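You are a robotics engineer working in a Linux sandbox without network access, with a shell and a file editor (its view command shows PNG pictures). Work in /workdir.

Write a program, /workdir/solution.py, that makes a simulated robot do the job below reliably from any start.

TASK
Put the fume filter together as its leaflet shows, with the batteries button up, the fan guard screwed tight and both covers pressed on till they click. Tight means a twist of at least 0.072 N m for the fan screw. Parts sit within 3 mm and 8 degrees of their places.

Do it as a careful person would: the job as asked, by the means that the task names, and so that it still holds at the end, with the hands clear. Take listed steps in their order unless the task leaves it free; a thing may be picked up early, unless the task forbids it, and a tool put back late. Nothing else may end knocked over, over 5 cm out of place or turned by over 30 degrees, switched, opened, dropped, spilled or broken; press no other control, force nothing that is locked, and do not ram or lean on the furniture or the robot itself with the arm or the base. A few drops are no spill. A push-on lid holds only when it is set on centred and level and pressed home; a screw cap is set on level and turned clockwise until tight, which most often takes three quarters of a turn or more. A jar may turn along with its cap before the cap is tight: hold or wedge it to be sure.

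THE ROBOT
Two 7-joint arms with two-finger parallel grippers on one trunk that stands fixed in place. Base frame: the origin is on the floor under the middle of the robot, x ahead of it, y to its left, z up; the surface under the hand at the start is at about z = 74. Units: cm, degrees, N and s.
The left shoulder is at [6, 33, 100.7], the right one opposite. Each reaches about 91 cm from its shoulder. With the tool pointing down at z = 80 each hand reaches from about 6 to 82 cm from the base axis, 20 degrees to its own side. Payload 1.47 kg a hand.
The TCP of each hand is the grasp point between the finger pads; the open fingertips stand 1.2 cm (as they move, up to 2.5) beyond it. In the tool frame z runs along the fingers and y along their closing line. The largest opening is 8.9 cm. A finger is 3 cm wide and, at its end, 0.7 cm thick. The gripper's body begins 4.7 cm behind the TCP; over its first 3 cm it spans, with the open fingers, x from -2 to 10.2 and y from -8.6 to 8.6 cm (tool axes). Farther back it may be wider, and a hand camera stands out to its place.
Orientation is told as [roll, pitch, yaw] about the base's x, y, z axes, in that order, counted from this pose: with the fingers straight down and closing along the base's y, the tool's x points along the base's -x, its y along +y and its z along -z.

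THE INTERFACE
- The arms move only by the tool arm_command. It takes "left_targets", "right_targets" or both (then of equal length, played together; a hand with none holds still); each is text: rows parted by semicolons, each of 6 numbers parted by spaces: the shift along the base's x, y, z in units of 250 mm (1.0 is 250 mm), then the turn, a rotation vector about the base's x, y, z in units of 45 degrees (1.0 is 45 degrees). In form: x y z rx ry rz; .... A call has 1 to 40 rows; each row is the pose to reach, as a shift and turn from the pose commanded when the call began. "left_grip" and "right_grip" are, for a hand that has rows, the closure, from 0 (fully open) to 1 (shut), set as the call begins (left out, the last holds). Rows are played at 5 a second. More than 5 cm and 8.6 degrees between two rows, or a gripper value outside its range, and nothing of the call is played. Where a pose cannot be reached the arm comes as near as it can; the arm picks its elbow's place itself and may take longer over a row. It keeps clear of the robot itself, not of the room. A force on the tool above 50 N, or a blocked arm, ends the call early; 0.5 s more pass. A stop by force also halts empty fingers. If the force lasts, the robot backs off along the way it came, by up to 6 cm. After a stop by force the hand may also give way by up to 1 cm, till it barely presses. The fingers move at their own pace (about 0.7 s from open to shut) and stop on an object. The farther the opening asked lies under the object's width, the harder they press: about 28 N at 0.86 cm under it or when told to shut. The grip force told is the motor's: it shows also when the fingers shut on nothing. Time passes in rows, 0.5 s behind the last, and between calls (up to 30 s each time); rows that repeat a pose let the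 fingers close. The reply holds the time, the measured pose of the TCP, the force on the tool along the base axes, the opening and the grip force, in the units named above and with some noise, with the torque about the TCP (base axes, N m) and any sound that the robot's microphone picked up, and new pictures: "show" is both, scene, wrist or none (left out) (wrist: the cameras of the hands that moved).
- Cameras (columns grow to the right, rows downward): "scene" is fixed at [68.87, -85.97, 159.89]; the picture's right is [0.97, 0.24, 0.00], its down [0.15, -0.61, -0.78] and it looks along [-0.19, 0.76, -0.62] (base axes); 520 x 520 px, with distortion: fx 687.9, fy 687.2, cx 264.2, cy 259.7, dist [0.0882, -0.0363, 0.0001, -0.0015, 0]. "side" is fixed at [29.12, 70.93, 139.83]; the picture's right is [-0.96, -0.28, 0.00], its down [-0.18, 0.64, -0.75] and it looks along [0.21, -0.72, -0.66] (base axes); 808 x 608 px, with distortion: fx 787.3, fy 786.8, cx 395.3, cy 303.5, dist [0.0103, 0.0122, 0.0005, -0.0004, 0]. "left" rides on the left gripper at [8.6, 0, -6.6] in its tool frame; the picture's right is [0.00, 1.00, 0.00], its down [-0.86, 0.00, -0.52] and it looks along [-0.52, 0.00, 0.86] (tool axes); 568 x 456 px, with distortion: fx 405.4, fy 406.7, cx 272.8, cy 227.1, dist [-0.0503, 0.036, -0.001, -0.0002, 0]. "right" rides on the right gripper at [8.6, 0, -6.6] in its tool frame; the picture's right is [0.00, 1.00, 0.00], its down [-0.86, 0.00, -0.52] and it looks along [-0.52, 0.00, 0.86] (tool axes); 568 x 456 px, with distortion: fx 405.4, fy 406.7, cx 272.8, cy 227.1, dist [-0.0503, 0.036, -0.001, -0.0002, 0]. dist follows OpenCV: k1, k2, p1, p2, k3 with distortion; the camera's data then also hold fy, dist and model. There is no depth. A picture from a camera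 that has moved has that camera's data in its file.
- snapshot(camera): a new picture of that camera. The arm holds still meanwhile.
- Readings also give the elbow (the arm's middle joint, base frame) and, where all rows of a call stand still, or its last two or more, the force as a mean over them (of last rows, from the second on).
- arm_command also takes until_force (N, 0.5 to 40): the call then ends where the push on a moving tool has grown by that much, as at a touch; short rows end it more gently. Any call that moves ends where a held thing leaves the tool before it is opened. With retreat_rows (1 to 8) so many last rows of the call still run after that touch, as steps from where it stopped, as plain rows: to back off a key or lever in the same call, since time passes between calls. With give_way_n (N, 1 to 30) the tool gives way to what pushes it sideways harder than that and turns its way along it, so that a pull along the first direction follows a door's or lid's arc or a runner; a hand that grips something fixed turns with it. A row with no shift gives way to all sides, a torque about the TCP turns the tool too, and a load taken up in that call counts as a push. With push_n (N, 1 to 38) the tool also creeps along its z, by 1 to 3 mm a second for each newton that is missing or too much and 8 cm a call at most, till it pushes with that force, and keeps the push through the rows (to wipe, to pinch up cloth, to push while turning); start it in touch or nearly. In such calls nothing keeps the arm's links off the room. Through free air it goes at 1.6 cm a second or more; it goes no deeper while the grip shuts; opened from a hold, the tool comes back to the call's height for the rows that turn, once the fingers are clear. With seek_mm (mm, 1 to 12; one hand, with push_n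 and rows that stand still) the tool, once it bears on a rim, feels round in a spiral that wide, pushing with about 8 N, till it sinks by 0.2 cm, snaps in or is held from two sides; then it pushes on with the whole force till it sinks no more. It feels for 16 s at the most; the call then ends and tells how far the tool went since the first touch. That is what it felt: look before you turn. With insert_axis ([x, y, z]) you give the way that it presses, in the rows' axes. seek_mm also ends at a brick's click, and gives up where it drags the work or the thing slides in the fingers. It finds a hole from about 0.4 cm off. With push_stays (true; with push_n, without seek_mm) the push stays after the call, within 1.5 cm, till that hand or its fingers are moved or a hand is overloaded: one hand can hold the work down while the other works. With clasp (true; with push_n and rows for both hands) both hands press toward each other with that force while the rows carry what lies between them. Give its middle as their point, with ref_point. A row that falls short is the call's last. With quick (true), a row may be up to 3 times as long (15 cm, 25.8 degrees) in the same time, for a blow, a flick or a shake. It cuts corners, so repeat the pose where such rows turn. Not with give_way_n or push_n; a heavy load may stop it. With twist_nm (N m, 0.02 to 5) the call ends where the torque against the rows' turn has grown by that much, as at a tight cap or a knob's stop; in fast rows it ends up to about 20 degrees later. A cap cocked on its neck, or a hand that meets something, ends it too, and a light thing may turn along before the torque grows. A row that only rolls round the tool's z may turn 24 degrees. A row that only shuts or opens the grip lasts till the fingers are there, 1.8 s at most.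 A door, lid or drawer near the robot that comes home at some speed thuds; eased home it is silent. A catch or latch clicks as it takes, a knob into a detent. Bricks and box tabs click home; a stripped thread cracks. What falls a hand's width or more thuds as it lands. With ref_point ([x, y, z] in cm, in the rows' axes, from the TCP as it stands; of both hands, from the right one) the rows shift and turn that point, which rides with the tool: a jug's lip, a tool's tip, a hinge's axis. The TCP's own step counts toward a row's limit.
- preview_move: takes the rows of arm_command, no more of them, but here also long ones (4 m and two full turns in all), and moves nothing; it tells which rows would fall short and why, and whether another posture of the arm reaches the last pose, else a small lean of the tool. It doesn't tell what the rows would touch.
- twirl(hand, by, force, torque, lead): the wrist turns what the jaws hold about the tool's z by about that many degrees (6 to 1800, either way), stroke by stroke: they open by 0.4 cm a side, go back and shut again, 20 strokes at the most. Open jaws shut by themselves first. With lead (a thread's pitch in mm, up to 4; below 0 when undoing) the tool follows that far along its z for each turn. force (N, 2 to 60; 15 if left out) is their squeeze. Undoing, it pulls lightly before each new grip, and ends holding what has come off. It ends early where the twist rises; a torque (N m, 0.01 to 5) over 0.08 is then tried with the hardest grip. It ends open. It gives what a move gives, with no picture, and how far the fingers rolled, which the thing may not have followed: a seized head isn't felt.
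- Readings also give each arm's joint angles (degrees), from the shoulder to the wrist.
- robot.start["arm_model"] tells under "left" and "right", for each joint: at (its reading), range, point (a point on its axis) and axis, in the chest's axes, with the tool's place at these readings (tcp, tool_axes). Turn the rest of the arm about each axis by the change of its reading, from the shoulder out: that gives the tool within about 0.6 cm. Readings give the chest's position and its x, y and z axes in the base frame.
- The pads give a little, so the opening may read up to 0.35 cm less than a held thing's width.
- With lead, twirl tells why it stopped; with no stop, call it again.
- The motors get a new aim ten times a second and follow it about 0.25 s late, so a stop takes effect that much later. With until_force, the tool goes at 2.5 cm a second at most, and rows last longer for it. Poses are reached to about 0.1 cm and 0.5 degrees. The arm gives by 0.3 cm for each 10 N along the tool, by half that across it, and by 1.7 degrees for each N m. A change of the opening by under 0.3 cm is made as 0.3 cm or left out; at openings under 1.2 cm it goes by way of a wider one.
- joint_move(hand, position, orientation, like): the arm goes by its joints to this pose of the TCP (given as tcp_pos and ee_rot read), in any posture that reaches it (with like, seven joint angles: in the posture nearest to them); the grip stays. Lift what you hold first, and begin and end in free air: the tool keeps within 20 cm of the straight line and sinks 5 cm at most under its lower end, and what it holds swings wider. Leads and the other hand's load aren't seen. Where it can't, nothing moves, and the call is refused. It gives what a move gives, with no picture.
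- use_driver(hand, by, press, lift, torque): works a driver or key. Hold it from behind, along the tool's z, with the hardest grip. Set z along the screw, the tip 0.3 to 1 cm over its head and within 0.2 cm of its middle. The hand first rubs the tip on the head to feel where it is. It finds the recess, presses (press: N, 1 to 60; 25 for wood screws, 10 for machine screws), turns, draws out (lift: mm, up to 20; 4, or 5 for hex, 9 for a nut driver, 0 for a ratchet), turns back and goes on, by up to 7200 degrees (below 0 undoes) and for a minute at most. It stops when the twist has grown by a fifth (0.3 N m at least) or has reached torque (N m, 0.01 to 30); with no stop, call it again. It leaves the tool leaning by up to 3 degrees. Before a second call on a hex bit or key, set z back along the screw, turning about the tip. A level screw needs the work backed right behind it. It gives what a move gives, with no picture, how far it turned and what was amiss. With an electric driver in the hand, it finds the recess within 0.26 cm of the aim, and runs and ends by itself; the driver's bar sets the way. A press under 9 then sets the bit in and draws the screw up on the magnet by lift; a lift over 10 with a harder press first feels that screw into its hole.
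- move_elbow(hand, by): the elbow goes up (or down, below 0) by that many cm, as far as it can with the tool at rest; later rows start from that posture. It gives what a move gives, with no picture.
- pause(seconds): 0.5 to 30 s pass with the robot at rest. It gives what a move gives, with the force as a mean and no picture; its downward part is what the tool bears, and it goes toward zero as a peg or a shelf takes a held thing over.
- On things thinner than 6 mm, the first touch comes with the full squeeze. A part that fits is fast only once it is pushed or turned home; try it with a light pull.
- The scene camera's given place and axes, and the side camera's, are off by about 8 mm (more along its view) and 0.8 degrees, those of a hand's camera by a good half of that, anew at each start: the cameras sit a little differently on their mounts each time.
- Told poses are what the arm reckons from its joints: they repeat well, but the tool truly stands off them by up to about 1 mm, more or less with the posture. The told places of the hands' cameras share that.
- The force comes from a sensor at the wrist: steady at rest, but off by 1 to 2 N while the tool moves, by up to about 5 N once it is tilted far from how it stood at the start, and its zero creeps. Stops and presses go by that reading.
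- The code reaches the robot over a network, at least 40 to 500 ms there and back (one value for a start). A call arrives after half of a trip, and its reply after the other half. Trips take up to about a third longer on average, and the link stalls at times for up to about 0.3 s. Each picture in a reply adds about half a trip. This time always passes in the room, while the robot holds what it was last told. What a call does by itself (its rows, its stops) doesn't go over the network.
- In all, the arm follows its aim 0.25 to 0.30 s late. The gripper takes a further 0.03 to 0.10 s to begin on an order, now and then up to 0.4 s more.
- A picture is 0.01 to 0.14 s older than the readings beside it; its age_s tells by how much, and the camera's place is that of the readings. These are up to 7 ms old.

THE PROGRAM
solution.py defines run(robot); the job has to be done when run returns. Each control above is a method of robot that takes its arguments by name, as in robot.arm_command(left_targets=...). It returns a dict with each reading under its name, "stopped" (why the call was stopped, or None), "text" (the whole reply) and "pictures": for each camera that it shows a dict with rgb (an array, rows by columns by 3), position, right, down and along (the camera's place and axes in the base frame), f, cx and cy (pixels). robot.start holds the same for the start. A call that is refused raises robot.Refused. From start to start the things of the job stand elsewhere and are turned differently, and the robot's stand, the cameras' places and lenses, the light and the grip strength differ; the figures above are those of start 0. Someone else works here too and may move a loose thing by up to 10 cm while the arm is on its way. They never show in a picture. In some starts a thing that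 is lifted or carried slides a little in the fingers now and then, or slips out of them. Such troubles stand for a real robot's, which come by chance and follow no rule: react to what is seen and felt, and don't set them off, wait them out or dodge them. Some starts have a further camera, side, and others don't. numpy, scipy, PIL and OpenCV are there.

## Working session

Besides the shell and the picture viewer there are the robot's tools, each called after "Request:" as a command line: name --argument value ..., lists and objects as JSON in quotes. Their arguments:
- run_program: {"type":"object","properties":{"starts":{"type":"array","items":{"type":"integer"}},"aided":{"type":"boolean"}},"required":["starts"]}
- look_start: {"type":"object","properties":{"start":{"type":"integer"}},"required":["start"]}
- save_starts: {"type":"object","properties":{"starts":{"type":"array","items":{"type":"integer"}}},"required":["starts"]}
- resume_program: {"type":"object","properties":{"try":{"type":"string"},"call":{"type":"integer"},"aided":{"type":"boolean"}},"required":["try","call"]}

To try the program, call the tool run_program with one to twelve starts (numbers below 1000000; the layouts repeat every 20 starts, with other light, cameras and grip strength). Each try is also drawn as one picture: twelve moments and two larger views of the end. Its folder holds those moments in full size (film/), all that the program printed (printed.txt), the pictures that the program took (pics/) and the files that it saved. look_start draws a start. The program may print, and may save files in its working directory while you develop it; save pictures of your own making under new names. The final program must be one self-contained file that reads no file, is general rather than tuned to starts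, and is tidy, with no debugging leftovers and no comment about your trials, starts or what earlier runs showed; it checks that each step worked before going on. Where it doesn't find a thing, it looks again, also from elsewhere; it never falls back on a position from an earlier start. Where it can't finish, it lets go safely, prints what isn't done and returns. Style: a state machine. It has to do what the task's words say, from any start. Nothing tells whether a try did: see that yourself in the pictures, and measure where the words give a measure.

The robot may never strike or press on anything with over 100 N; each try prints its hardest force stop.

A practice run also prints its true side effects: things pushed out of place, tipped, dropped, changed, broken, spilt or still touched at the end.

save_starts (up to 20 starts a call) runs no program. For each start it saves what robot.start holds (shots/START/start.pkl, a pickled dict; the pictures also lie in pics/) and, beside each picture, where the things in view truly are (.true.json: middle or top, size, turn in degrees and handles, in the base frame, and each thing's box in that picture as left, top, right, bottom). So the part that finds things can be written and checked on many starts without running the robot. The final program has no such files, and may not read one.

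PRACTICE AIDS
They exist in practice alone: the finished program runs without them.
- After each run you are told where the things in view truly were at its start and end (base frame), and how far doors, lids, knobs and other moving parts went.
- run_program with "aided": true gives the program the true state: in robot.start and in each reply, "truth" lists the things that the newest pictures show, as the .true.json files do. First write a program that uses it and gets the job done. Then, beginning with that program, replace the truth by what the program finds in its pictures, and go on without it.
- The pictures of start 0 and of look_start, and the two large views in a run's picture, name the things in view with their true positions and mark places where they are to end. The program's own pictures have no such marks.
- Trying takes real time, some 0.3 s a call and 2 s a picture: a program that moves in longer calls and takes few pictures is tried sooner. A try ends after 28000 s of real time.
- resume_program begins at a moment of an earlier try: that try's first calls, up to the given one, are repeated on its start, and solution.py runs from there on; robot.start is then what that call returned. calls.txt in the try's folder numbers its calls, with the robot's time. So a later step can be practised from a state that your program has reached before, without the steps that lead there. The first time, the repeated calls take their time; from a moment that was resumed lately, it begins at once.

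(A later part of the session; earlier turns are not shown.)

```bash
cd /workdir; cat src/f_search.py
```

```text
# --------------------------------------------------------------------------- finding the parts

class Trouble(Exception):
    """A step did not work out."""


class NoWay(Trouble):
    """The arm cannot get to a pose."""


class World:
    """What is known of the bench."""

    def __init__(self):
        self.housing = self.leaflet = None
        self.parts = []
        self.obstacles = Boxes()  # places at which something was felt that has not been seen
        self.mishaps = []         # the transfers in which taking a part has failed
        self.in_doubt = False     # whether the fan and its guard may have left their seats

    def level(self, height):
        return self.housing[2, 3] + height

    def loose(self, kind):
        return [part for part in self.parts if part.kind is kind and not part.fitted]

    def follow(self, views, without=None, screens=Boxes()):
        """Brings the place of the board, with all that is on it, up to date from views of the housing."""
        edges = sum((part.kind.edges.at(inverse(self.housing) @ part.pose) for part in self.parts
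                     if part.fitted and part.kind not in (SCREW, DRIVER) and part is not without), HOUSING_EDGES)
        fit = refit(views, edges, self.housing, (0.15, 0.15, 1e-3, 1e-3, 1e-3, 0.25), self.screens(without) + screens)
        note("housing", six(inverse(self.housing) @ fit.pose), round(fit.share, 2), fit.count); show(views[-1], edges, fit.pose, "housing")  #DEV
        if fit.share > 0.5 and fit.count > 50:
            for part in self.parts:
                part.pose = fit.pose @ inverse(self.housing) @ part.pose
            self.housing = fit.pose

    def screw_hole(self, screw, views, screens=Boxes()):
        """The top of the guard's hole that is nearest to a pose, as the views show it; None where
        they do not show the guard."""
        guard = next(part for part in self.parts if part.kind is GUARD)
        fit = refit(views, GUARD.edges, guard.pose, (0.15, 0.15, 0.03, 0.2, 0.2, 1),
                    self.screens(guard) + screens)
        note("guard", six(inverse(guard.pose) @ fit.pose), round(fit.share, 2), fit.count); show(views[0], GUARD.edges, fit.pose, "guard")  #DEV
        if fit.share < 0.45:
            self.in_doubt = True
            return None
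        holes = place(fit.pose, [(0, side * SCREW_Y, GUARD.size[2] / 2) for side in (1, -1)])
        return min(holes, key=lambda hole: np.linalg.norm(hole - screw[:3, 3]))

    def holder_shift(self, step, views, screens=Boxes()):
        """How the block that has a step's seat lies off its known place; None where the views do not show it."""
        fit = fit_pose(views, step.holder, self.housing, (0.3, 0.3, 0.01, 0.01, 0.01, 0.5), FAR,
                       self.screens() + screens, self.housing @ step.seat)
        note("holder", six(inverse(self.housing @ step.seat) @ fit.pose @ step.seat), round(fit.share, 2), fit.count); show(views[0], step.holder, fit.pose, "holder")  #DEV
        return fit.pose @ inverse(self.housing) if fit.share > 0.45 and fit.count > 20 else None

    def free_racks(self, without=None):
        """The steps into those holes of the rack that no part takes up or covers, the roomiest first."""
        parts = sum((part.boxes for part in self.parts if part is not without), Boxes())
        rooms = {step: SCREW.boxes.at(self.housing @ step.seat).gap(parts, 9.0) for step in RACK_STEPS}
        return sorted((step for step in RACK_STEPS if rooms[step] > 0.3), key=rooms.get, reverse=True)

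    def has_screw(self, seat, views):
        """Whether the views show a screw in its seat."""
        lights = [hole_light(view, hole) for view in views if (hole := self.screw_hole(seat, [view])) is not None]
        return bool(lights) and np.median(lights) > 0.78

    def stands_plainly(self, part):
        """Whether a part stands upright on the board, with its middle well within the edge."""
        pose = inverse(self.housing) @ part.pose
        return (pose[2, 2] > 0.999 and abs(pose[2, 3] - part.kind.size[2] / 2 - BOARD_TOP) < 0.2
                and (pose[:2, 3] - 1 > BOARD[::2]).all() and (pose[:2, 3] + 1 < BOARD[1::2]).all())

    def lying_on_housing(self):
        """The loose parts that lie on the housing, the topmost first."""
        over = Boxes.spanning((-9.2, 9.2, -4, 4, 0, 9)).at(self.housing)
        parts = [part for part in self.parts
                 if not part.fitted and part.pose[2, 3] > self.level(0) and part.boxes.gap(over) < 0]
        return sorted(parts, key=lambda part: -part.pose[2, 3])

    def lying(self, without=None):
        """The blocks, the housing and the parts."""
        return sum((part.boxes for part in self.parts if part is not without),
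                   (HOUSING_BOXES + BLOCK_BOXES).at(self.housing))

    def things(self, without=None):
        """All that stands on the bench."""
        return self.lying(without) + LEAFLET_BOXES.at(self.leaflet)

    def screens(self, without=None):
        """What may hide a part's edges."""
        return (self.things(without) + BOARD_BOXES.at(self.housing)).grown(-0.08)

    def floor(self, points, without=None):
        """The height of what lies under each point."""
        tops = (self.lying(without) + BOARD_BOXES.at(self.housing)).tops(np.reshape(points, (-1, 3)))
        return np.maximum(tops, self.level(TABLE_TOP)).reshape(np.shape(points)[:-1])

    def within(self, points):
        """Which points lie on or round the board, and before the leaflet."""
        x, y, _ = np.moveaxis(place(inverse(self.housing), points), -1, 0)
        along, _, before = np.moveaxis(place(inverse(self.leaflet), points), -1, 0)
        return ((x > BOARD[0] - 12) & (x < BOARD[1] + 14) & (y > BOARD[2] - 5) & (y < BOARD[3] + 12)
                & ((before > 0.1) | (np.abs(along) > LEAFLET_WIDTH / 2 + 1)))


class Shades:
    """For each pixel of a view, from 0 to 1, how well it fits the look of each kind of part."""

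    def __init__(self, view, world):
        self.free = view.free > 0
        self.greener, self.bluer = np.moveaxis(view.tint - view.mount.white.astype(np.float32), 2, 0).copy()
        self.light = np.log(view.soft.max(2) + 10)
        plain = np.log(view.rgb.mean(2) + 10)
        self.detail = np.abs(cv2.GaussianBlur(plain, (0, 0), 0.6) - cv2.GaussianBlur(plain, (0, 0), 1.6))
        self.scale = view.focal[0] / (view.eye[2] - world.level(BOARD_TOP))  # pixels to a cm
        self.housing = view.outline(HOUSING_BOXES.at(world.housing)) > 0
        self.wood = view.covered(BOARD_BOXES.at(world.housing)) & ~self.housing
        self.table = ~(self.wood | self.housing | view.covered(LEAFLET_BOXES.at(world.leaflet)))

    def usual(self, image, surface):
        chosen = surface & self.free
        return np.percentile(image[chosen], 60) if chosen.any() else 0.0

    def thin(self, image, across):
        """By how much streaks and spots up to so many cm across stand over their ground."""
        disc = cv2.getStructuringElement(cv2.MORPH_ELLIPSE, (2 * round(across * self.scale / 2) + 1,) * 2)
        return cv2.morphologyEx(image, cv2.MORPH_TOPHAT, disc)

    def green(self):
        return ramp(self.greener - 0.6 * self.bluer, 0.13, 0.24) * ramp(self.greener, 0.06, 0.18)

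    def blue(self):
        return ramp(self.bluer, 0.28, 0.45) * ramp(self.bluer - self.greener, 0.1, 0.25)

    def yellow(self):
        return ramp(self.bluer - 1.3 * self.greener, -0.38, -0.58)

    def orange(self):
        return ramp(self.greener - 0.25 * self.bluer, -0.14, -0.22)

    def grey(self):
        """Neither coloured nor wood."""
        wood = min(self.usual(self.bluer, self.wood), -0.3)
        return (ramp(self.bluer, wood + 0.05, wood + 0.2) * (1 - self.blue)
                * ramp(self.greener - self.bluer, 0.3, 0.2) * (1 - self.green))

    def dark(self):
        darker = self.wood.astype(np.float32)
        for surface in (self.housing, self.table):
            darker[surface] = ramp(self.light[surface] - self.usual(self.light, surface), -0.1, -0.45)
        return self.grey * darker

    def grille(self):
        slots = cv2.GaussianBlur(self.thin(-self.light, 0.6), (0, 0), 0.4 * self.scale)
        return ramp(slots, 0.03, 0.15) * cv2.GaussianBlur(self.grey, (0, 0), 0.4 * self.scale)

    def shiny(self):
        detail = cv2.GaussianBlur(self.detail, (0, 0), 1.1)
        busy = ramp(detail - 1.3 * np.median(detail), 0.003, 0.025)
        corners = cv2.cornerMinEigenVal(self.light, 2 * round(0.8 * self.scale) + 1)
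        compact = ramp(np.sqrt(np.maximum(corners, 0)) * self.scale, 0.08, 0.25)  # no part of a long line
        gleam = np.where(self.wood, self.thin(self.bluer, 1.5), 0.5 * self.thin(self.light, 1.3))
        return compact * (0.4 * busy + 0.6 * ramp(gleam, 0.03, 0.25) * np.minimum(1, 0.3 + 2 * busy))


def off_rest(kind, pose):
    """How many degrees a pose leans from the nearest in which the part rests on a level surface."""
    return angle_between(nearest_up(kind, pose), pose[2, :3])


def nearest_up(kind, pose):
    """The part's own axis that would point up if it settled from this pose."""
    if kind.is_round:
        ups = [np.r_[unit(pose[2, :2] + 1e-9) * np.linalg.norm(rest[2, :2]), rest[2, 2]] for rest in kind.rests]
    else:
        ups = [(rest @ spin)[2, :3] for rest in kind.rests for spin in kind.turns]
    return max(ups, key=lambda up: up @ pose[2, :3])


def is_level(kind, pose):
    return off_rest(kind, pose) < 3


class Search:
    """Looks for one kind of part in some views: first by its colours, then by its edges."""

    def __init__(self, world, kind, views, without=None):
        self.world, self.kind, self.views, self.without = world, kind, views, without
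        self.screens = world.screens(without)
        self.votes = {view: self.votes_of(view, kind.colours) for view in views}

    def votes_of(self, view, colours):
        """For each pixel, from -1 to 1, whether it shows such a part; 0 where it cannot tell."""
        view.shades = view.shades or Shades(view, self.world)
        likeness = np.max([getattr(view.shades, colour) for colour in colours], 0)
        known = sum((part.boxes for part in self.world.parts if part is not self.without),
                    BLOCK_BOXES.at(self.world.housing))
        clear = view.free * (1 - view.outline(known.grown(0.1)))
        return cv2.GaussianBlur(((2 * likeness - 1) * clear).astype(np.float32), (0, 0), 0.8)

    def seeds(self, most, thorough):
        """The patches that look most like the part: a point of each, and from where it was seen."""
        found, span = [], sorted(self.kind.size)[1]
        for view in self.views:
            votes = self.votes[view] if thorough else (
                self.votes_of(view, self.kind.colours[:1]) * (view.shades.wood + 0.6 * view.shades.table))
            votes = np.maximum(votes, 0)[::2, ::2]
            blur = max(0.25 * span, 0.35) * view.shades.scale / 2
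            weight = cv2.GaussianBlur(votes, (0, 0), blur) - 0.8 * cv2.GaussianBlur(votes, (0, 0), 3 * blur)
            peaks = (weight == ndimage.maximum_filter(weight, int(2 * blur) + 3)) & (weight > 0.02)
            pixels = [2 * pixel for pixel in np.argwhere(peaks)[:, ::-1] if view.inside(2 * pixel, 12)]
            for column, row in pixels:
                point = view.on_level((column, row), self.world.level(BOARD_TOP + min(self.kind.size) / 2))[0]
                found.append((weight[row // 2, column // 2], point, view.eye))
        seeds = []
        for _, point, eye in sorted(found, key=lambda entry: -entry[0]):
            if self.world.within(point) and all(np.linalg.norm(point - other) > 0.4 * span + 1 for other, _ in seeds):
                seeds.append((point, eye))
        return seeds[:most]

    def best_views(self, point, most=4):
        """The nearest views that show a point."""
        shown = [view for view in self.views if view.inside(view.project(point), 15)
                 and not (view.fingers() + self.screens).hide(view.eye, point[None])[0]]
        return sorted(shown, key=lambda view: np.linalg.norm(view.eye - point))[:most]

    def attitudes(self, leaning):
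        """Rotations to try: the part's rests, or else the leans between them, at all yaws."""
        kind = self.kind
        if leaning:
            leans = (22, 45, 68) + (112, 135) * (kind in (SCREW, DRIVER))
            rests = [turn(axis, lean) for axis in (Y, X)[:2 - kind.is_round] for lean in leans]
        else:
            rests = kind.rests[:2 if kind.is_round else 3]
        upright = [kind.is_round and abs(rest[2, 2]) > 0.99 for rest in rests]
        whole = leaning or kind in (SCREW, DRIVER)
        return [turn(Z, yaw) @ rest for rest, same in zip(rests, upright)
                for yaw in range(0, 1 if same else 360 if whole else 180, 15 if leaning else 10)]

    def levels(self, point, eye):
        """The heights of the surfaces on which a part that is seen along this ray may rest."""
        heights = self.world.level(np.arange(TABLE_TOP, 4, 0.5))
        ray = eye + np.outer((heights - eye[2]) / (point[2] - eye[2]), point - eye)
        points = ray[:, None] + 1.2 * compass(4)
        floors = self.world.floor(points, self.without)
        over = points[..., 2] - floors
        return np.unique(np.round(floors[(over > 0) & (over < max(self.kind.size) / 2 + 0.5)], 2))[:3]

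    def evidence(self, pose, view, shifts, edges=None):
        """How well a view bears out a pose, for each of some shifts of it:
        by the given edges alone, else by all of the part's edges and colours."""
        middle, trust = pose[:3, 3], 0.0 if edges else self.kind.trust
        edges, skin = (edges or self.kind.edges).at(pose), self.kind.skin @ pose[:3, :3].T
        areas = skin[:, 1] @ unit(view.eye - middle)
        some, patches = (np.flatnonzero(shown) for shown in (edges.facing(view.eye), areas > 0))
        some, patches = some[::1 + len(some) // 70], patches[::1 + len(patches) // 50]
        points, count = np.r_[edges.points[some], middle + skin[patches, 0]], len(some)
        pixels = view.project(points)
        ways = view.project(points[:count] + 0.01 * edges.ways[some]) - pixels[:count]
        layers = np.round(np.arctan2(ways[:, 0], -ways[:, 1]) * 8 / np.pi).astype(int) % 8
        shown = view.inside(pixels) & ~self.screens.hide(view.eye, points + 0.03 * (view.eye - points))
        moves = view.project(middle + shifts) - view.project(middle)
        columns, rows = (np.clip((pixels[:, None, k] + moves[:, k] + 0.5).astype(int), 0, view.size[k] - 1)
                         for k in (0, 1))
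        shown = shown[:, None] * view.free[rows, columns]
        edged = view.slopes[layers[:, None], rows[:count], columns[:count]].astype(float) * shown[:count]
        coloured = self.votes[view][rows[count:], columns[count:]] * shown[count:]
        return edged.sum(0) / max(count, 1) + trust * areas[patches] @ coloured / (areas[patches].sum() + 1e-6)

    def guesses(self, point, eye, views, leaning, most=5):
        """The poses near a seed that the views bear out best."""
        steps = np.linspace(-1, 1, 17) * (0.4 + max(self.kind.size) / 4.5)
        shifts = np.array([(x, y, 0) for x in steps for y in steps])
        found = []
        for level, attitude in itertools.product(self.levels(point, eye), self.attitudes(leaning)):
            height = level - place(attitude, self.kind.hull)[:, 2].min()
            pose = placed_at(attitude, eye + (point - eye) * (height - eye[2]) / (point[2] - eye[2]))
            merits = sum(self.evidence(pose, view, shifts) for view in views)
            found.append((merits.max(), shift(*shifts[merits.argmax()]) @ pose))
        found.sort(key=lambda entry: -entry[0])
        return [pose for merit, pose in found[:most] if merit > 0.6 * found[0][0]]

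    def polished(self, pose, views, leaning):
        """A guess moved in ever smaller steps to where the evidence is greatest, and its merit."""
        slants = range(-leaning, leaning + 1)
        ways = np.array(list(itertools.product(range(-3, 4), range(-3, 4), slants)))
        for size in (1.0, 0.6, 0.35, 0.2):
            tries, shifts = [], 0.1 * size * ways
            for yaw, lean in itertools.product((0, -1, 1), slants):
                spin = turn(Z, 5 * size * yaw) @ turn(np.cross(Z, pose[:3, 2]) + 1e-9, 9 * size * lean)
                turned = placed_at(spin @ pose, pose[:3, 3])
                merits = sum(self.evidence(turned, view, shifts) for view in views) / len(views)
                tries.append((merits.max(), shift(*shifts[merits.argmax()]) @ turned))
            merit, pose = max(tries, key=lambda entry: entry[0])
        ends = np.outer((-2.7, 2.7), unit(pose[:3, 2] * (1, 1, 0) + 1e-9))
        beyond = sum(self.evidence(pose, view, ends) for view in views) / len(views)
        return pose, 2 * (merit - max(0.0, beyond.max()))  # a rib or a line of print runs on past its ends

    def marked(self, edges, pose, views):
        """Some edges at a pose, with what the views show near them."""
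        return Fit(pose, [find_marks(view, edges, pose, 3, self.screens + view.fingers()) for view in views])

    def proof(self, pose, views):
        """From 0 to 1, how plainly the views show both the head and the shank of a screw."""
        head, shank = (np.mean([self.evidence(pose, view, np.zeros((1, 3)), edges) for view in views])
                       for edges in (HEAD_EDGES, SHANK_EDGES))
        fit = self.marked(SCREW.edges, pose, views)
        return (min(head / 0.21, shank / 0.35, 1) + min(fit.support(1.2) / max(0.6 * fit.count, 1), 1)) / 2

    def levelled(self, pose):
        """The nearest pose in which the part rests on a level surface."""
        way = pose[:3, :3] @ nearest_up(self.kind, pose)
        level = placed_at(turn(np.cross(way, Z) + 1e-9, angle_between(way, Z)) @ pose, pose[:3, 3])
        floors = self.world.floor(pose[:3, 3] + 0.3 * compass(4), self.without)
        drops = floors - place(level, self.kind.edges.points)[:, 2].min()
        return raised(level, drops[np.abs(drops).argmin()])

    def fitted(self, guess, views, spreads, pivot=None, rounds=NEAR):
        """A guess moved onto the edges in the views, and its merit from 0 to 1."""
        fit = fit_pose(views, self.kind.edges, guess, spreads, rounds, self.screens, pivot)
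        skin, votes, areas = self.kind.skin @ fit.pose[:3, :3].T, 0.0, 1e-6
        for view in views:
            pixels = view.project(fit.pose[:3, 3] + skin[:, 0])
            shown = np.maximum(skin[:, 1] @ unit(view.eye - fit.pose[:3, 3]), 0) * view.inside(pixels)
            votes, areas = votes + shown @ view.sample(pixels[None], self.votes[view])[0], areas + shown.sum()
        return fit.pose, fit.share * (0.75 + 0.25 * votes / areas)

    def track(self, pose, views):
        """A known pose brought up to date, and its merit. Its height and lean are kept."""
        if self.kind is SCREW:
            return self.standing(pose, views) if pose[2, 2] > 0.99 else self.polished(pose, views, False)
        lean = 0.03 if is_level(self.kind, pose) and self.kind is not DRIVER else 2.0
        yaw = 0.01 if self.kind.is_round and abs(pose[2, 2]) > 0.99 else 6.0
        return self.fitted(pose, views, (0.4, 0.4, 0.01 + lean / 20, lean, lean, yaw))

    def refined(self, guess, views):
        """The best pose near a guess, and its merit; lying level unless the views speak against it."""
        if self.kind is SCREW:
            pose, merit = self.polished(guess, views, not is_level(SCREW, guess))
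        else:
            pose, merit = self.fitted(guess, views, (0.4, 0.4, 0.15, 5, 5, 8))
        level = self.levelled(pose)
        found = [] if is_level(self.kind, pose) and distance(level, pose) < 0.35 else [(pose, merit)]
        if off_rest(self.kind, pose) < 20:
            found.append(self.track(level, views))
        if self.kind is SCREW:
            found = [(pose, merit * ramp(self.proof(pose, views), 0.65, 0.95)) for pose, merit in found]
        return max(found, key=self.rank)

    def rank(self, entry):
        """A merit, less what makes the pose unlikely."""
        kind, (pose, merit) = self.kind, entry
        sunk = (kind.bulk or kind.boxes).at(pose).grown(-0.2).gap(self.screens) < 0
        if sunk or kind.boxes.at(pose).gap(self.screens + BENCH_BOXES.at(self.world.housing)) > 0.5:
            merit -= 1 if kind is SCREW else 0.25
        vain = sum(distance(pose, mishap.pose) < 1 for mishap in self.world.mishaps)
        return (merit - 0.07 * (vain + (not is_level(kind, pose)))
                - 0.05 * (abs(nearest_up(kind, pose)[2] ** 2 - kind.rests[0][2, 2] ** 2) > 0.5))

    def righted(self, pose, views):
        """The pose or its turn upside down, whichever the telling edges bear out better."""
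        def telling(candidate):
            fit = self.marked(self.kind.tell, candidate, views)
            return fit.support(1.5) - 0.4 * fit.count + candidate[2, 2]
        flips = [] if self.kind in (SCREW, DRIVER) else [pose @ UPSIDE_DOWN]
        return max([pose] + flips, key=telling)

    def around(self, point, eye, thorough=True, hints=()):
        """The best pose near a seed and its rank, or None. Hints are poses that the part may be near."""
        views = self.best_views(point)
        if not views:
            return None
        found = [self.refined(self.fitted(hint, views, (1, 1, 1, 15, 15, 15), rounds=WIDE)[0], views)
                 for hint in hints if self.kind is not SCREW]
        found += [self.refined(guess, views) for guess in self.guesses(point, eye, views[:3], False)]
        if max(map(self.rank, found), default=0.0) < 0.72 and (thorough or len(self.levels(point, eye)) != 1):
            found += [self.refined(guess, views) for guess in self.guesses(point, eye, views[:3], True)]
        best = max(found, key=self.rank, default=None)
        return best and (best[0], self.rank(best) - 0.2 * (len(views) == 1))

    def best(self, thorough, shunned=()):
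        """The likeliest pose of such a part and its rank, or None."""
        found = [self.in_rack()] if self.kind is SCREW else []
        for point, eye in self.seeds(12 if thorough else 6, thorough):
            entry = self.around(point, eye, thorough)
            if entry and all(distance(entry[0], pose) > 1.5 for pose in shunned):
                found.append(entry)
                if entry[1] > 0.6 and is_level(self.kind, entry[0]):
                    break
        return likeliest(found)

    def near(self, point, hints):
        """The likeliest pose of such a part at or round a point and its rank, or None."""
        found = self.around(point, self.views[0].eye, True, hints)
        return found if found and found[1] > 0.6 else likeliest((found, self.best(True)))

    def misses(self, pose):
        """Whether the views show a pose's place, but no such part there."""
        views = self.best_views(pose[:3, 3])
        return bool(views) and self.track(pose, views)[1] < 0.25

    def standing(self, pose, views):
        """An upright screw's pose moved into the nearest hole of the rack, and its merit there."""
        step = min(RACK_STEPS, key=lambda step: distance(self.world.housing @ step.seat, pose))
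        moved = self.world.holder_shift(step, views)
        if moved is None:
            return pose, 0.0
        pose = placed_at(pose, (moved @ self.world.housing @ step.seat)[:3, 3])
        filled = np.median([hole_light(view, pose[:3, 3]) for view in views]) - 0.55
        return pose, self.polished(pose, views, False)[1] + 0.5 * min(filled, 0.4)

    def in_rack(self):
        """The likeliest pose of a screw that stands in the rack and its merit, or None."""
        seats = [self.world.housing @ step.seat for step in self.world.free_racks(self.without)]
        found = [self.standing(seat, views) for seat in seats if (views := self.best_views(place(seat, HEAD * Z)))]
        note("in rack?", [(six(inverse(self.world.housing) @ pose)[:3], round(merit, 2)) for pose, merit in found])  #DEV
        return likeliest(found)

    def in_stand(self):
        """The likeliest pose of the driver in its stand, where it may lean a little, and its merit."""
        tip = self.world.housing @ STAND @ shift(z=DRIVER_TIP)
        views = self.best_views(place(tip, -2 * DRIVER_TIP * Z))
        if not views:
            return self.world.housing @ STAND, 0.0
        leans = [UPRIGHT] + [turn(axis, 3) for axis in compass(4)]
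        return likeliest(self.fitted(tip @ lean @ turn(Z, yaw) @ shift(z=-DRIVER_TIP), views,
                                     (0.15, 0.15, 0.03, 2, 2, 10), tip)
                         for lean in leans for yaw in range(-20, 160, 30))


def likeliest(entries):
    return max(filter(None, entries), key=lambda entry: entry[1], default=None)


def hole_light(view, hole):
    """How light a hole for a screw is against the surface round it: about a half where it is empty."""
    inside, around = (view.sample(view.project(hole + points)[None], view.soft)[0].mean(1)
                      for points in (np.r_[0.08 * compass(12), 0.2 * compass(12)], 0.55 * compass(24)))
    note("hole", round(np.percentile(inside, 85) / np.percentile(around, 60), 2))  #DEV
    return np.percentile(inside, 85) / np.percentile(around, 60)
```

```bash
cd /workdir; cat src/d_things.py
```

```text
# --------------------------------------------------------------------------- the things
# The housing's frame lies in the middle of its deck, with x toward the fan.

DECK = 78.5            # where the search for the housing begins
BOARD_TOP, TABLE_TOP, COLLAR, GUARD_TOP = -3.6, -4.5, 0.4, 1.73
FAN_X, SCREW_Y, WELL_X, WELL_Y = 5.5, 2.7, -7.4, 1.2
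SLOTS = ((-4.4, 1.08), (-2.5, 1.68), (-0.3, 1.68))
SLOT_LENGTH = 4.68


def housing_edges():
    edges = Edges.rectangle(np.zeros(3), 18.4, 8.0) + Edges.ring(FAN_X * X, 1.99, 1)
    for side in (-1, 1):
        edges += Edges.ring(np.array([FAN_X, side * SCREW_Y, 0]), 0.245, 1)
        edges += Edges.ring(np.array([WELL_X, side * WELL_Y, COLLAR]), 0.935, 1)
    for x, width in SLOTS:
        edges += Edges.rectangle(np.array([x, 0, COLLAR]), width, SLOT_LENGTH, 1)
    return edges


HOUSING_EDGES = housing_edges()
HOUSING_BOXES = Boxes.spanning((-9.2, 9.2, -4, 4, BOARD_TOP, 0), (-5.2, 1.0, -2.6, 2.6, 0, COLLAR),
                               (-8.7, -6.1, -2.45, 2.45, 0, COLLAR),
                               (2.65, 8.35, -2, 2, 0, COLLAR), (4, 7, -3.75, 3.75, 0, COLLAR))
BOARD = (-33, 33, -22, 11)
BOARD_BOXES = Boxes.spanning((*BOARD, TABLE_TOP, BOARD_TOP))
BENCH_BOXES = BOARD_BOXES + Boxes.spanning((-80, 80, -60, 60, -12, TABLE_TOP))
UNSEEN_BOXES = Boxes.spanning(  # whatever else may lie beyond the board's ends
    (-80, BOARD[0] - 4, -30, 20, TABLE_TOP, -0.3), (BOARD[1] + 4, 80, -30, 20, TABLE_TOP, -0.3))
BLOCK_BOXES = Boxes.spanning(  # the wooden blocks that are fixed to the board
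    (-10.05, 10.05, -3.5, -1.5, BOARD_TOP, -2.9), (-10.05, 10.05, 1.5, 3.5, BOARD_TOP, -2.9),
    (-8.7, -6.7, -4.85, 4.85, BOARD_TOP, -2.9), (6.7, 8.7, -4.85, 4.85, BOARD_TOP, -2.9),
    (13.6, 19.4, -9.7, -7.3, BOARD_TOP, -2.3), (25.3, 27.7, -10.7, -8.3, BOARD_TOP, -0.6),
    (-27.7, -27.05, -7.2, -4.8, BOARD_TOP, -2.5), (-25.95, -25.3, -7.2, -4.8, BOARD_TOP, -2.5))
RACK = shift(16.5, -8.5, -2.3)  # the top of the block in whose holes a screw stands upright
RACK_HOLES = np.array([(-1.7, 0, 0), (1.7, 0, 0)])
RACK_EDGES = sum((Edges.ring(hole, 0.295, 1) for hole in RACK_HOLES), Edges.rectangle(0 * Z, 5.8, 2.4)).at(RACK)
STAND_EDGES = (Edges.ring(0 * Z, 0.33, 1) + Edges.rectangle(0 * Z, 2.4, 2.4)).at(shift(26.5, -9.5, -0.6))
LEAFLET_WIDTH, LEAFLET_LENGTH, LEAFLET_SLOPE = 42.0, 30.0, 62.0
LEAFLET_BOXES = Boxes.spanning((-LEAFLET_WIDTH / 2, LEAFLET_WIDTH / 2, 0, LEAFLET_LENGTH, -1.5, 0))


@dataclass(eq=False)
class Grip:
    """A way to hold a part: the tool's pose in its frame, with the fingertips level with the
    point that is gripped; they go from least to most deeper."""
    pose: np.ndarray
    width: float
    least: float
    most: float
    cost: float
    fits: bool = False  # good for fitting the part into its seat

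    @property
    def tilt(self):
        return angle_between(self.pose[:3, 2], -Z)

    def tool(self, depth):
        return self.pose @ shift(z=depth - fingertip(self.width))


def approach(across, tilt, offset=0.0, height=0.0, skew=0.0, lean=0.0):
    """The tool on an upright part: closing along one of its axes, tilted about that axis, turned by
    skew and tilted again by lean. It passes the point at a height on the part's axis by offset."""
    return frame(-Z, across, height * Z) @ turn(Y, -tilt) @ turn(Z, skew) @ turn(Y, -lean) @ shift(-offset)


@dataclass(eq=False)
class Kind:
    name: str
    count: int
    size: tuple
    colours: tuple  # names of Shades, the most telling first
    edges: Edges
    skin: np.ndarray
    boxes: Boxes
    turns: list  # the rotations that leave it the same
    rests: list  # the rotations in which it stays on a level surface, the handiest first
    grips: list
    tell: Edges = Edges()  # the edges that tell its top from its foot
    trust: float = 0.15    # how much its colours count against its edges
    bulk: Boxes = None     # of a hollow part, what nothing can reach into

    @property
    def is_round(self):
        return self.turns is ROUND

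    def hull(self):
        """The points on which it may rest."""
        return self.edges.points[::1 + len(self.edges.points) // 250]

    def resting(self, rest):
        """Its pose over a level surface on which it rests in this rotation."""
        return raised(rest, -place(rest, self.edges.points)[:, 2].min())


UPRIGHT, FLAT, ON_EDGE, UPSIDE_DOWN = np.eye(4), turn(Y, 90), turn(X, 90), turn(X, 180)
ROUND = [turn(Z, yaw) for yaw in range(0, 360, 15)]
HALF_TURN = [UPRIGHT, turn(Z, 180)]
ANY_END = HALF_TURN + [UPSIDE_DOWN, turn(Y, 180)]
HEAD, SCREW_TIP = 1.05, -1.3  # the middle of a screw's head and its tip, along the screw


def block_grips(size, bite, fitting, axes=(0, 1)):
    """Grips of a block, at least bite deep; fitting gives the cost of each axis that may fit it."""
    least, most = bite - size[2] / 2, min(size[2] / 2, 2.4 - size[2] / 2)
    grips = [Grip(approach((X, Y)[axis], 0, offset), size[axis], least, most,
                  fitting.get(axis, 0.5) + abs(offset), axis in fitting)
             for axis in axes for offset in (0, 0.4, -0.4)]
    poses = [(approach((X, Y)[axis], side * tilt, offset), 1 + tilt / 30 + abs(offset))
             for axis in axes for side in (1, -1) for offset in (0, 0.6, -0.6)
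             for tilt in (20, 35, 45, 60, 90, 120, 135, 180)]
    poses += [(approach((X, Y)[axis], 90, skew=skew, lean=lean), 5 + abs(lean) / 30)
              for axis in axes for skew in (90, -90) for lean in (0, 20, -20)]
    for pose, cost in poses:
        _, width, length = np.abs(pose[:3, :3].T) @ size
        grips.append(Grip(pose, width, bite - length / 2, min(0.6, 3.4 - length / 2), cost))
    return grips


def screw_grips():
    """With its head in the pads' corner, a screw goes in one move from lying to upright in the rack;
    from there it is fitted by its head from above. The other grips only move it."""
    grips = [Grip(approach(Y, tilt, -1.17, HEAD), 0.9, 0.15, 0.3, abs(tilt - 30) / 20, True)
             for tilt in (24, 28, 33, 38)]
    grips += [Grip(approach(Y, 0, 0, HEAD), 0.9, 0.2, 0.27, 0, True)]
    slants = [(0, offset) for offset in (0, 0.8, -0.8, 1.25, -1.25)] + [
        (side * lean, side * 1.15) for lean in (12, 24, 40, 56) for side in (1, -1)]
    for (lean, offset), side in itertools.product(slants, (1, -1)):
        cost = 1 + abs(lean) / 20 + abs(offset) / 4
        grips += [Grip(approach(Y, side * 84, offset, HEAD, skew, lean), 0.9, 0.1, 0.47, cost + abs(skew) / 15)
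                  for skew in (0, 20, -20, 40, -40)]
        grips += [Grip(approach(Y, 84, offset, 0, side * 90, lean), 2.6, 0.1, 0.47, cost + 4)]
    return grips


def block(name, count, size, colours, turns, bite, fitting, marks=Edges()):
    rests = [UPRIGHT, FLAT, ON_EDGE] + [UPSIDE_DOWN] * (turns is HALF_TURN)
    return Kind(name, count, size, colours, Edges.box(np.array(size) - 0.02) + marks, box_skin(size),
                Boxes(np.zeros(3), np.eye(3), np.array(size) / 2), turns, rests, block_grips(size, bite, fitting))


def cap(name, size, colours, bite, fitting, marks=Edges()):
    hollow = Edges.rectangle(-size[2] / 2 * Z, size[0] - 0.45, size[1] - 0.45, 1, -Z)
    top = Boxes((size[2] / 2 - 0.22) * Z, np.eye(3), (size[0] / 2, size[1] / 2, 0.22))
    return replace(block(name, 1, size, colours, HALF_TURN, bite, fitting, marks), tell=hollow, bulk=top)


def opening_edges(top, *rings):
    """The openings in the top of the fan or its guard."""
    edges = Edges.ring(top * Z, 2.1, 1)
    for radius, dark in rings:
        edges += Edges.ring(top * Z, radius, dark)
    for side in (-1, 1):
        edges += Edges.ring(np.array([0, side * SCREW_Y, top]), 0.305, 1)
    return edges


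BATTERY = Kind("battery", 2, (1.8, 1.8, 5.2), ("green",),
               Edges.cylinder(0.9, -2.57, 2.42) + Edges.ring(2.45 * Z, 0.69),
               round_skin(0.9, -2.6, 2.45, ends=False), Boxes.rod(0.9, -2.6, 2.6), ROUND,
               [UPRIGHT, FLAT, UPSIDE_DOWN], block_grips((1.8, 1.8, 5.2), 1.0, {1: 0}, (1,)),
               tell=Edges.ring(2.6 * Z, 0.28, rim=True) + Edges.wall(0.28, 2.45, 2.6))
FILTER = block("yellow filter", 1, (1.0, 4.6, 5.2), ("yellow",), ANY_END, 1.0, {0: 0, 1: 0.6})
FILTER.skin = FILTER.skin[(np.abs(FILTER.skin[:, 0, 1:]) > (1.9, 2.2)).any(1)]  # its frame alone is yellow
CARTRIDGE = block("carbon cartridge", 2, (1.6, 4.6, 5.2), ("dark",), ANY_END, 1.0, {1: 0})
FAN = block("fan", 1, (5.0, 6.8, 1.4), ("orange", "dark"), HALF_TURN, 0.6, {0: 0, 1: 0.2}, opening_edges(0.7))
GUARD = cap("fan guard", (5.6, 7.4, 0.9), ("grille",), 0.45, {0: 0, 1: 0.2},
            opening_edges(0.45, (1.73, -1), (1.5, 1), (1.17, -1), (0.95, 1)))
GUARD.skin = round_skin(2.0, -0.45, 0.45)[-12:]  # the grille alone tells it from the table
BLUE_COVER = cap("blue cover", (6.7, 5.7, 2.4), ("blue",), 1.0, {1: 0})
GREEN_COVER = cap("green cover", (3.1, 5.4, 2.4), ("green",), 1.0, {1: 0})
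HEAD_EDGES = Edges.cylinder(0.45, 0.82, 1.28, 0.1)
SHANK_EDGES = (Edges.wall(0.24, -1.2, 0.8, spacing=0.12) + Edges.ring(SCREW_TIP * Z, 0.16, normal=-Z, rim=True)
               + Edges(core=Boxes.rod(0.39, 0.84, 1.26)))
SCREW = Kind("screw", 2, (0.9, 0.9, 2.6), ("shiny",), HEAD_EDGES + SHANK_EDGES,
             np.r_[round_skin(0.45, 0.8, 1.3, 0.2), round_skin(0.24, SCREW_TIP, 0.8, 0.2, False)],
             Boxes.rod(0.45, 0.8, 1.3) + Boxes.rod(0.24, SCREW_TIP, 0.8), ROUND,
             [turn(Y, 84), UPSIDE_DOWN], screw_grips(), trust=0.3)


def driver_edges():
    """The handle is square with round corners, black between a yellow collar and cap; the bit is dark."""
    def body(heights, radii, outs, borders):
        return Edges.skin(np.multiply.outer(radii, outs) + np.multiply.outer(heights, Z)[:, None], borders)

    outs = compass(36)
    square = outs / (np.abs(outs) ** 2.8).sum(1, keepdims=True) ** (1 / 2.8) * (0.96, 1.02, 1)
    handle = body([-0.25, 0.05, 0.3, 0.77, 1.0, 1.25, 1.5, 1.8, 2.1, 2.4, 2.7, 3.0, 3.3, 3.6,
                   3.95, 4.25, 4.45, 4.6, 4.69, 4.74],
                  [1.24, 1.34, 1.31, 1.25, 1.32, 1.41, 1.47, 1.54, 1.57, 1.59, 1.59, 1.59, 1.59, 1.6,
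                   1.61, 1.53, 1.34, 1.07, 0.58, 0.02], square, {3: 1, 14: -1})
    shaft = body(np.r_[-4.6, np.arange(-4.35, -0.3, 0.27)], [0.1] + [0.28] * 5 + [0.26] * 10, outs, {5: -1})
    return (handle + shaft + Edges.ring(-0.25 * Z, 1.3, normal=-Z, rim=True)
            + Edges(core=Boxes.rod(1.05, -0.2, 4.4) + Boxes.rod(1.33, 1.9, 4.1)))


DRIVER_TIP = -4.75
DRIVER = Kind("screwdriver", 1, (3.1, 3.3, 9.5), ("yellow", "dark"), driver_edges(),
              np.r_[round_skin(1.6, 1.3, 4.6, 0.6), round_skin(1.3, -0.25, 1.3, 0.6, False)],
              Boxes.rod(1.7, 1.4, 4.75) + Boxes.rod(1.35, -0.3, 1.4) + Boxes.rod(0.3, DRIVER_TIP, -0.3),
              [UPRIGHT], [turn(axis, 88) for axis in (Y, X, -Y, -X)],
              [Grip(approach(across, tilt, 0, 2.9), 3.3, 1.0 - abs(tilt) / 60,
                    2.2 - abs(tilt) / 40, abs(tilt) / 20, abs(tilt) < 90)
               for across in (X, Y, -X, -Y) for tilt in (0, 30, -30, 45, -45, 60, -60, 90, -90)])
KINDS = (DRIVER, FAN, BLUE_COVER, GREEN_COVER, GUARD, BATTERY, CARTRIDGE, FILTER, SCREW)  # as searched for
STAND = shift(26.5, -9.5, BOARD_TOP - DRIVER_TIP)


@dataclass(eq=False)
class Part:
    kind: Kind
    pose: np.ndarray
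    fitted: bool = False

    @property
    def boxes(self):
        return self.kind.boxes.at(self.pose)


@dataclass(eq=False)
class Step:
    """A part goes into its seat, which is given in the housing's frame."""
    kind: Kind
    seat: np.ndarray
    entry: float                  # how far over its seat the part meets the rim
    slack: float                  # how far over the place of letting go it counts as inside
    fall: float = 0.0             # how far over its seat it is let go
    floor: float = COLLAR + 0.05  # the height that the fingers stay over
    holder: Edges = None          # the block that has the seat, unless the housing has it
    part: Part = None             # the part, once it is in the seat
    tight: bool = False           # of a screw
    presses: int = 0              # how often the part was pressed on from above


def leaflet_steps():
    blocks = [(BATTERY, WELL_X, side * WELL_Y) for side in (1, -1)]
    blocks += [(kind, x, 0) for kind, (x, _) in zip((FILTER, CARTRIDGE, CARTRIDGE), SLOTS)]
    return ([Step(kind, shift(x, y, -0.6), 3.6, 2.8) for kind, x, y in blocks]
            + [Step(FAN, shift(FAN_X, 0, 0.7), 0.4, 0.17), Step(GUARD, shift(FAN_X, 0, 1.28), 0.57, 0.17)]
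            + [Step(SCREW, shift(FAN_X, side * SCREW_Y, 1.2), GUARD_TOP + 0.1, 0.3) for side in (1, -1)]
            + [Step(DRIVER, STAND, 3.0, 1.0, holder=STAND_EDGES),
               Step(BLUE_COVER, shift(-2.1, 0, 1.2), 2.0, 0.22), Step(GREEN_COVER, shift(WELL_X, 0, 1.2), 1.85, 0.22)])


RACK_STEPS = [Step(SCREW, RACK @ shift(*hole), 1.3, 0.3, 0.55, BOARD_TOP, RACK_EDGES) for hole in RACK_HOLES]
```

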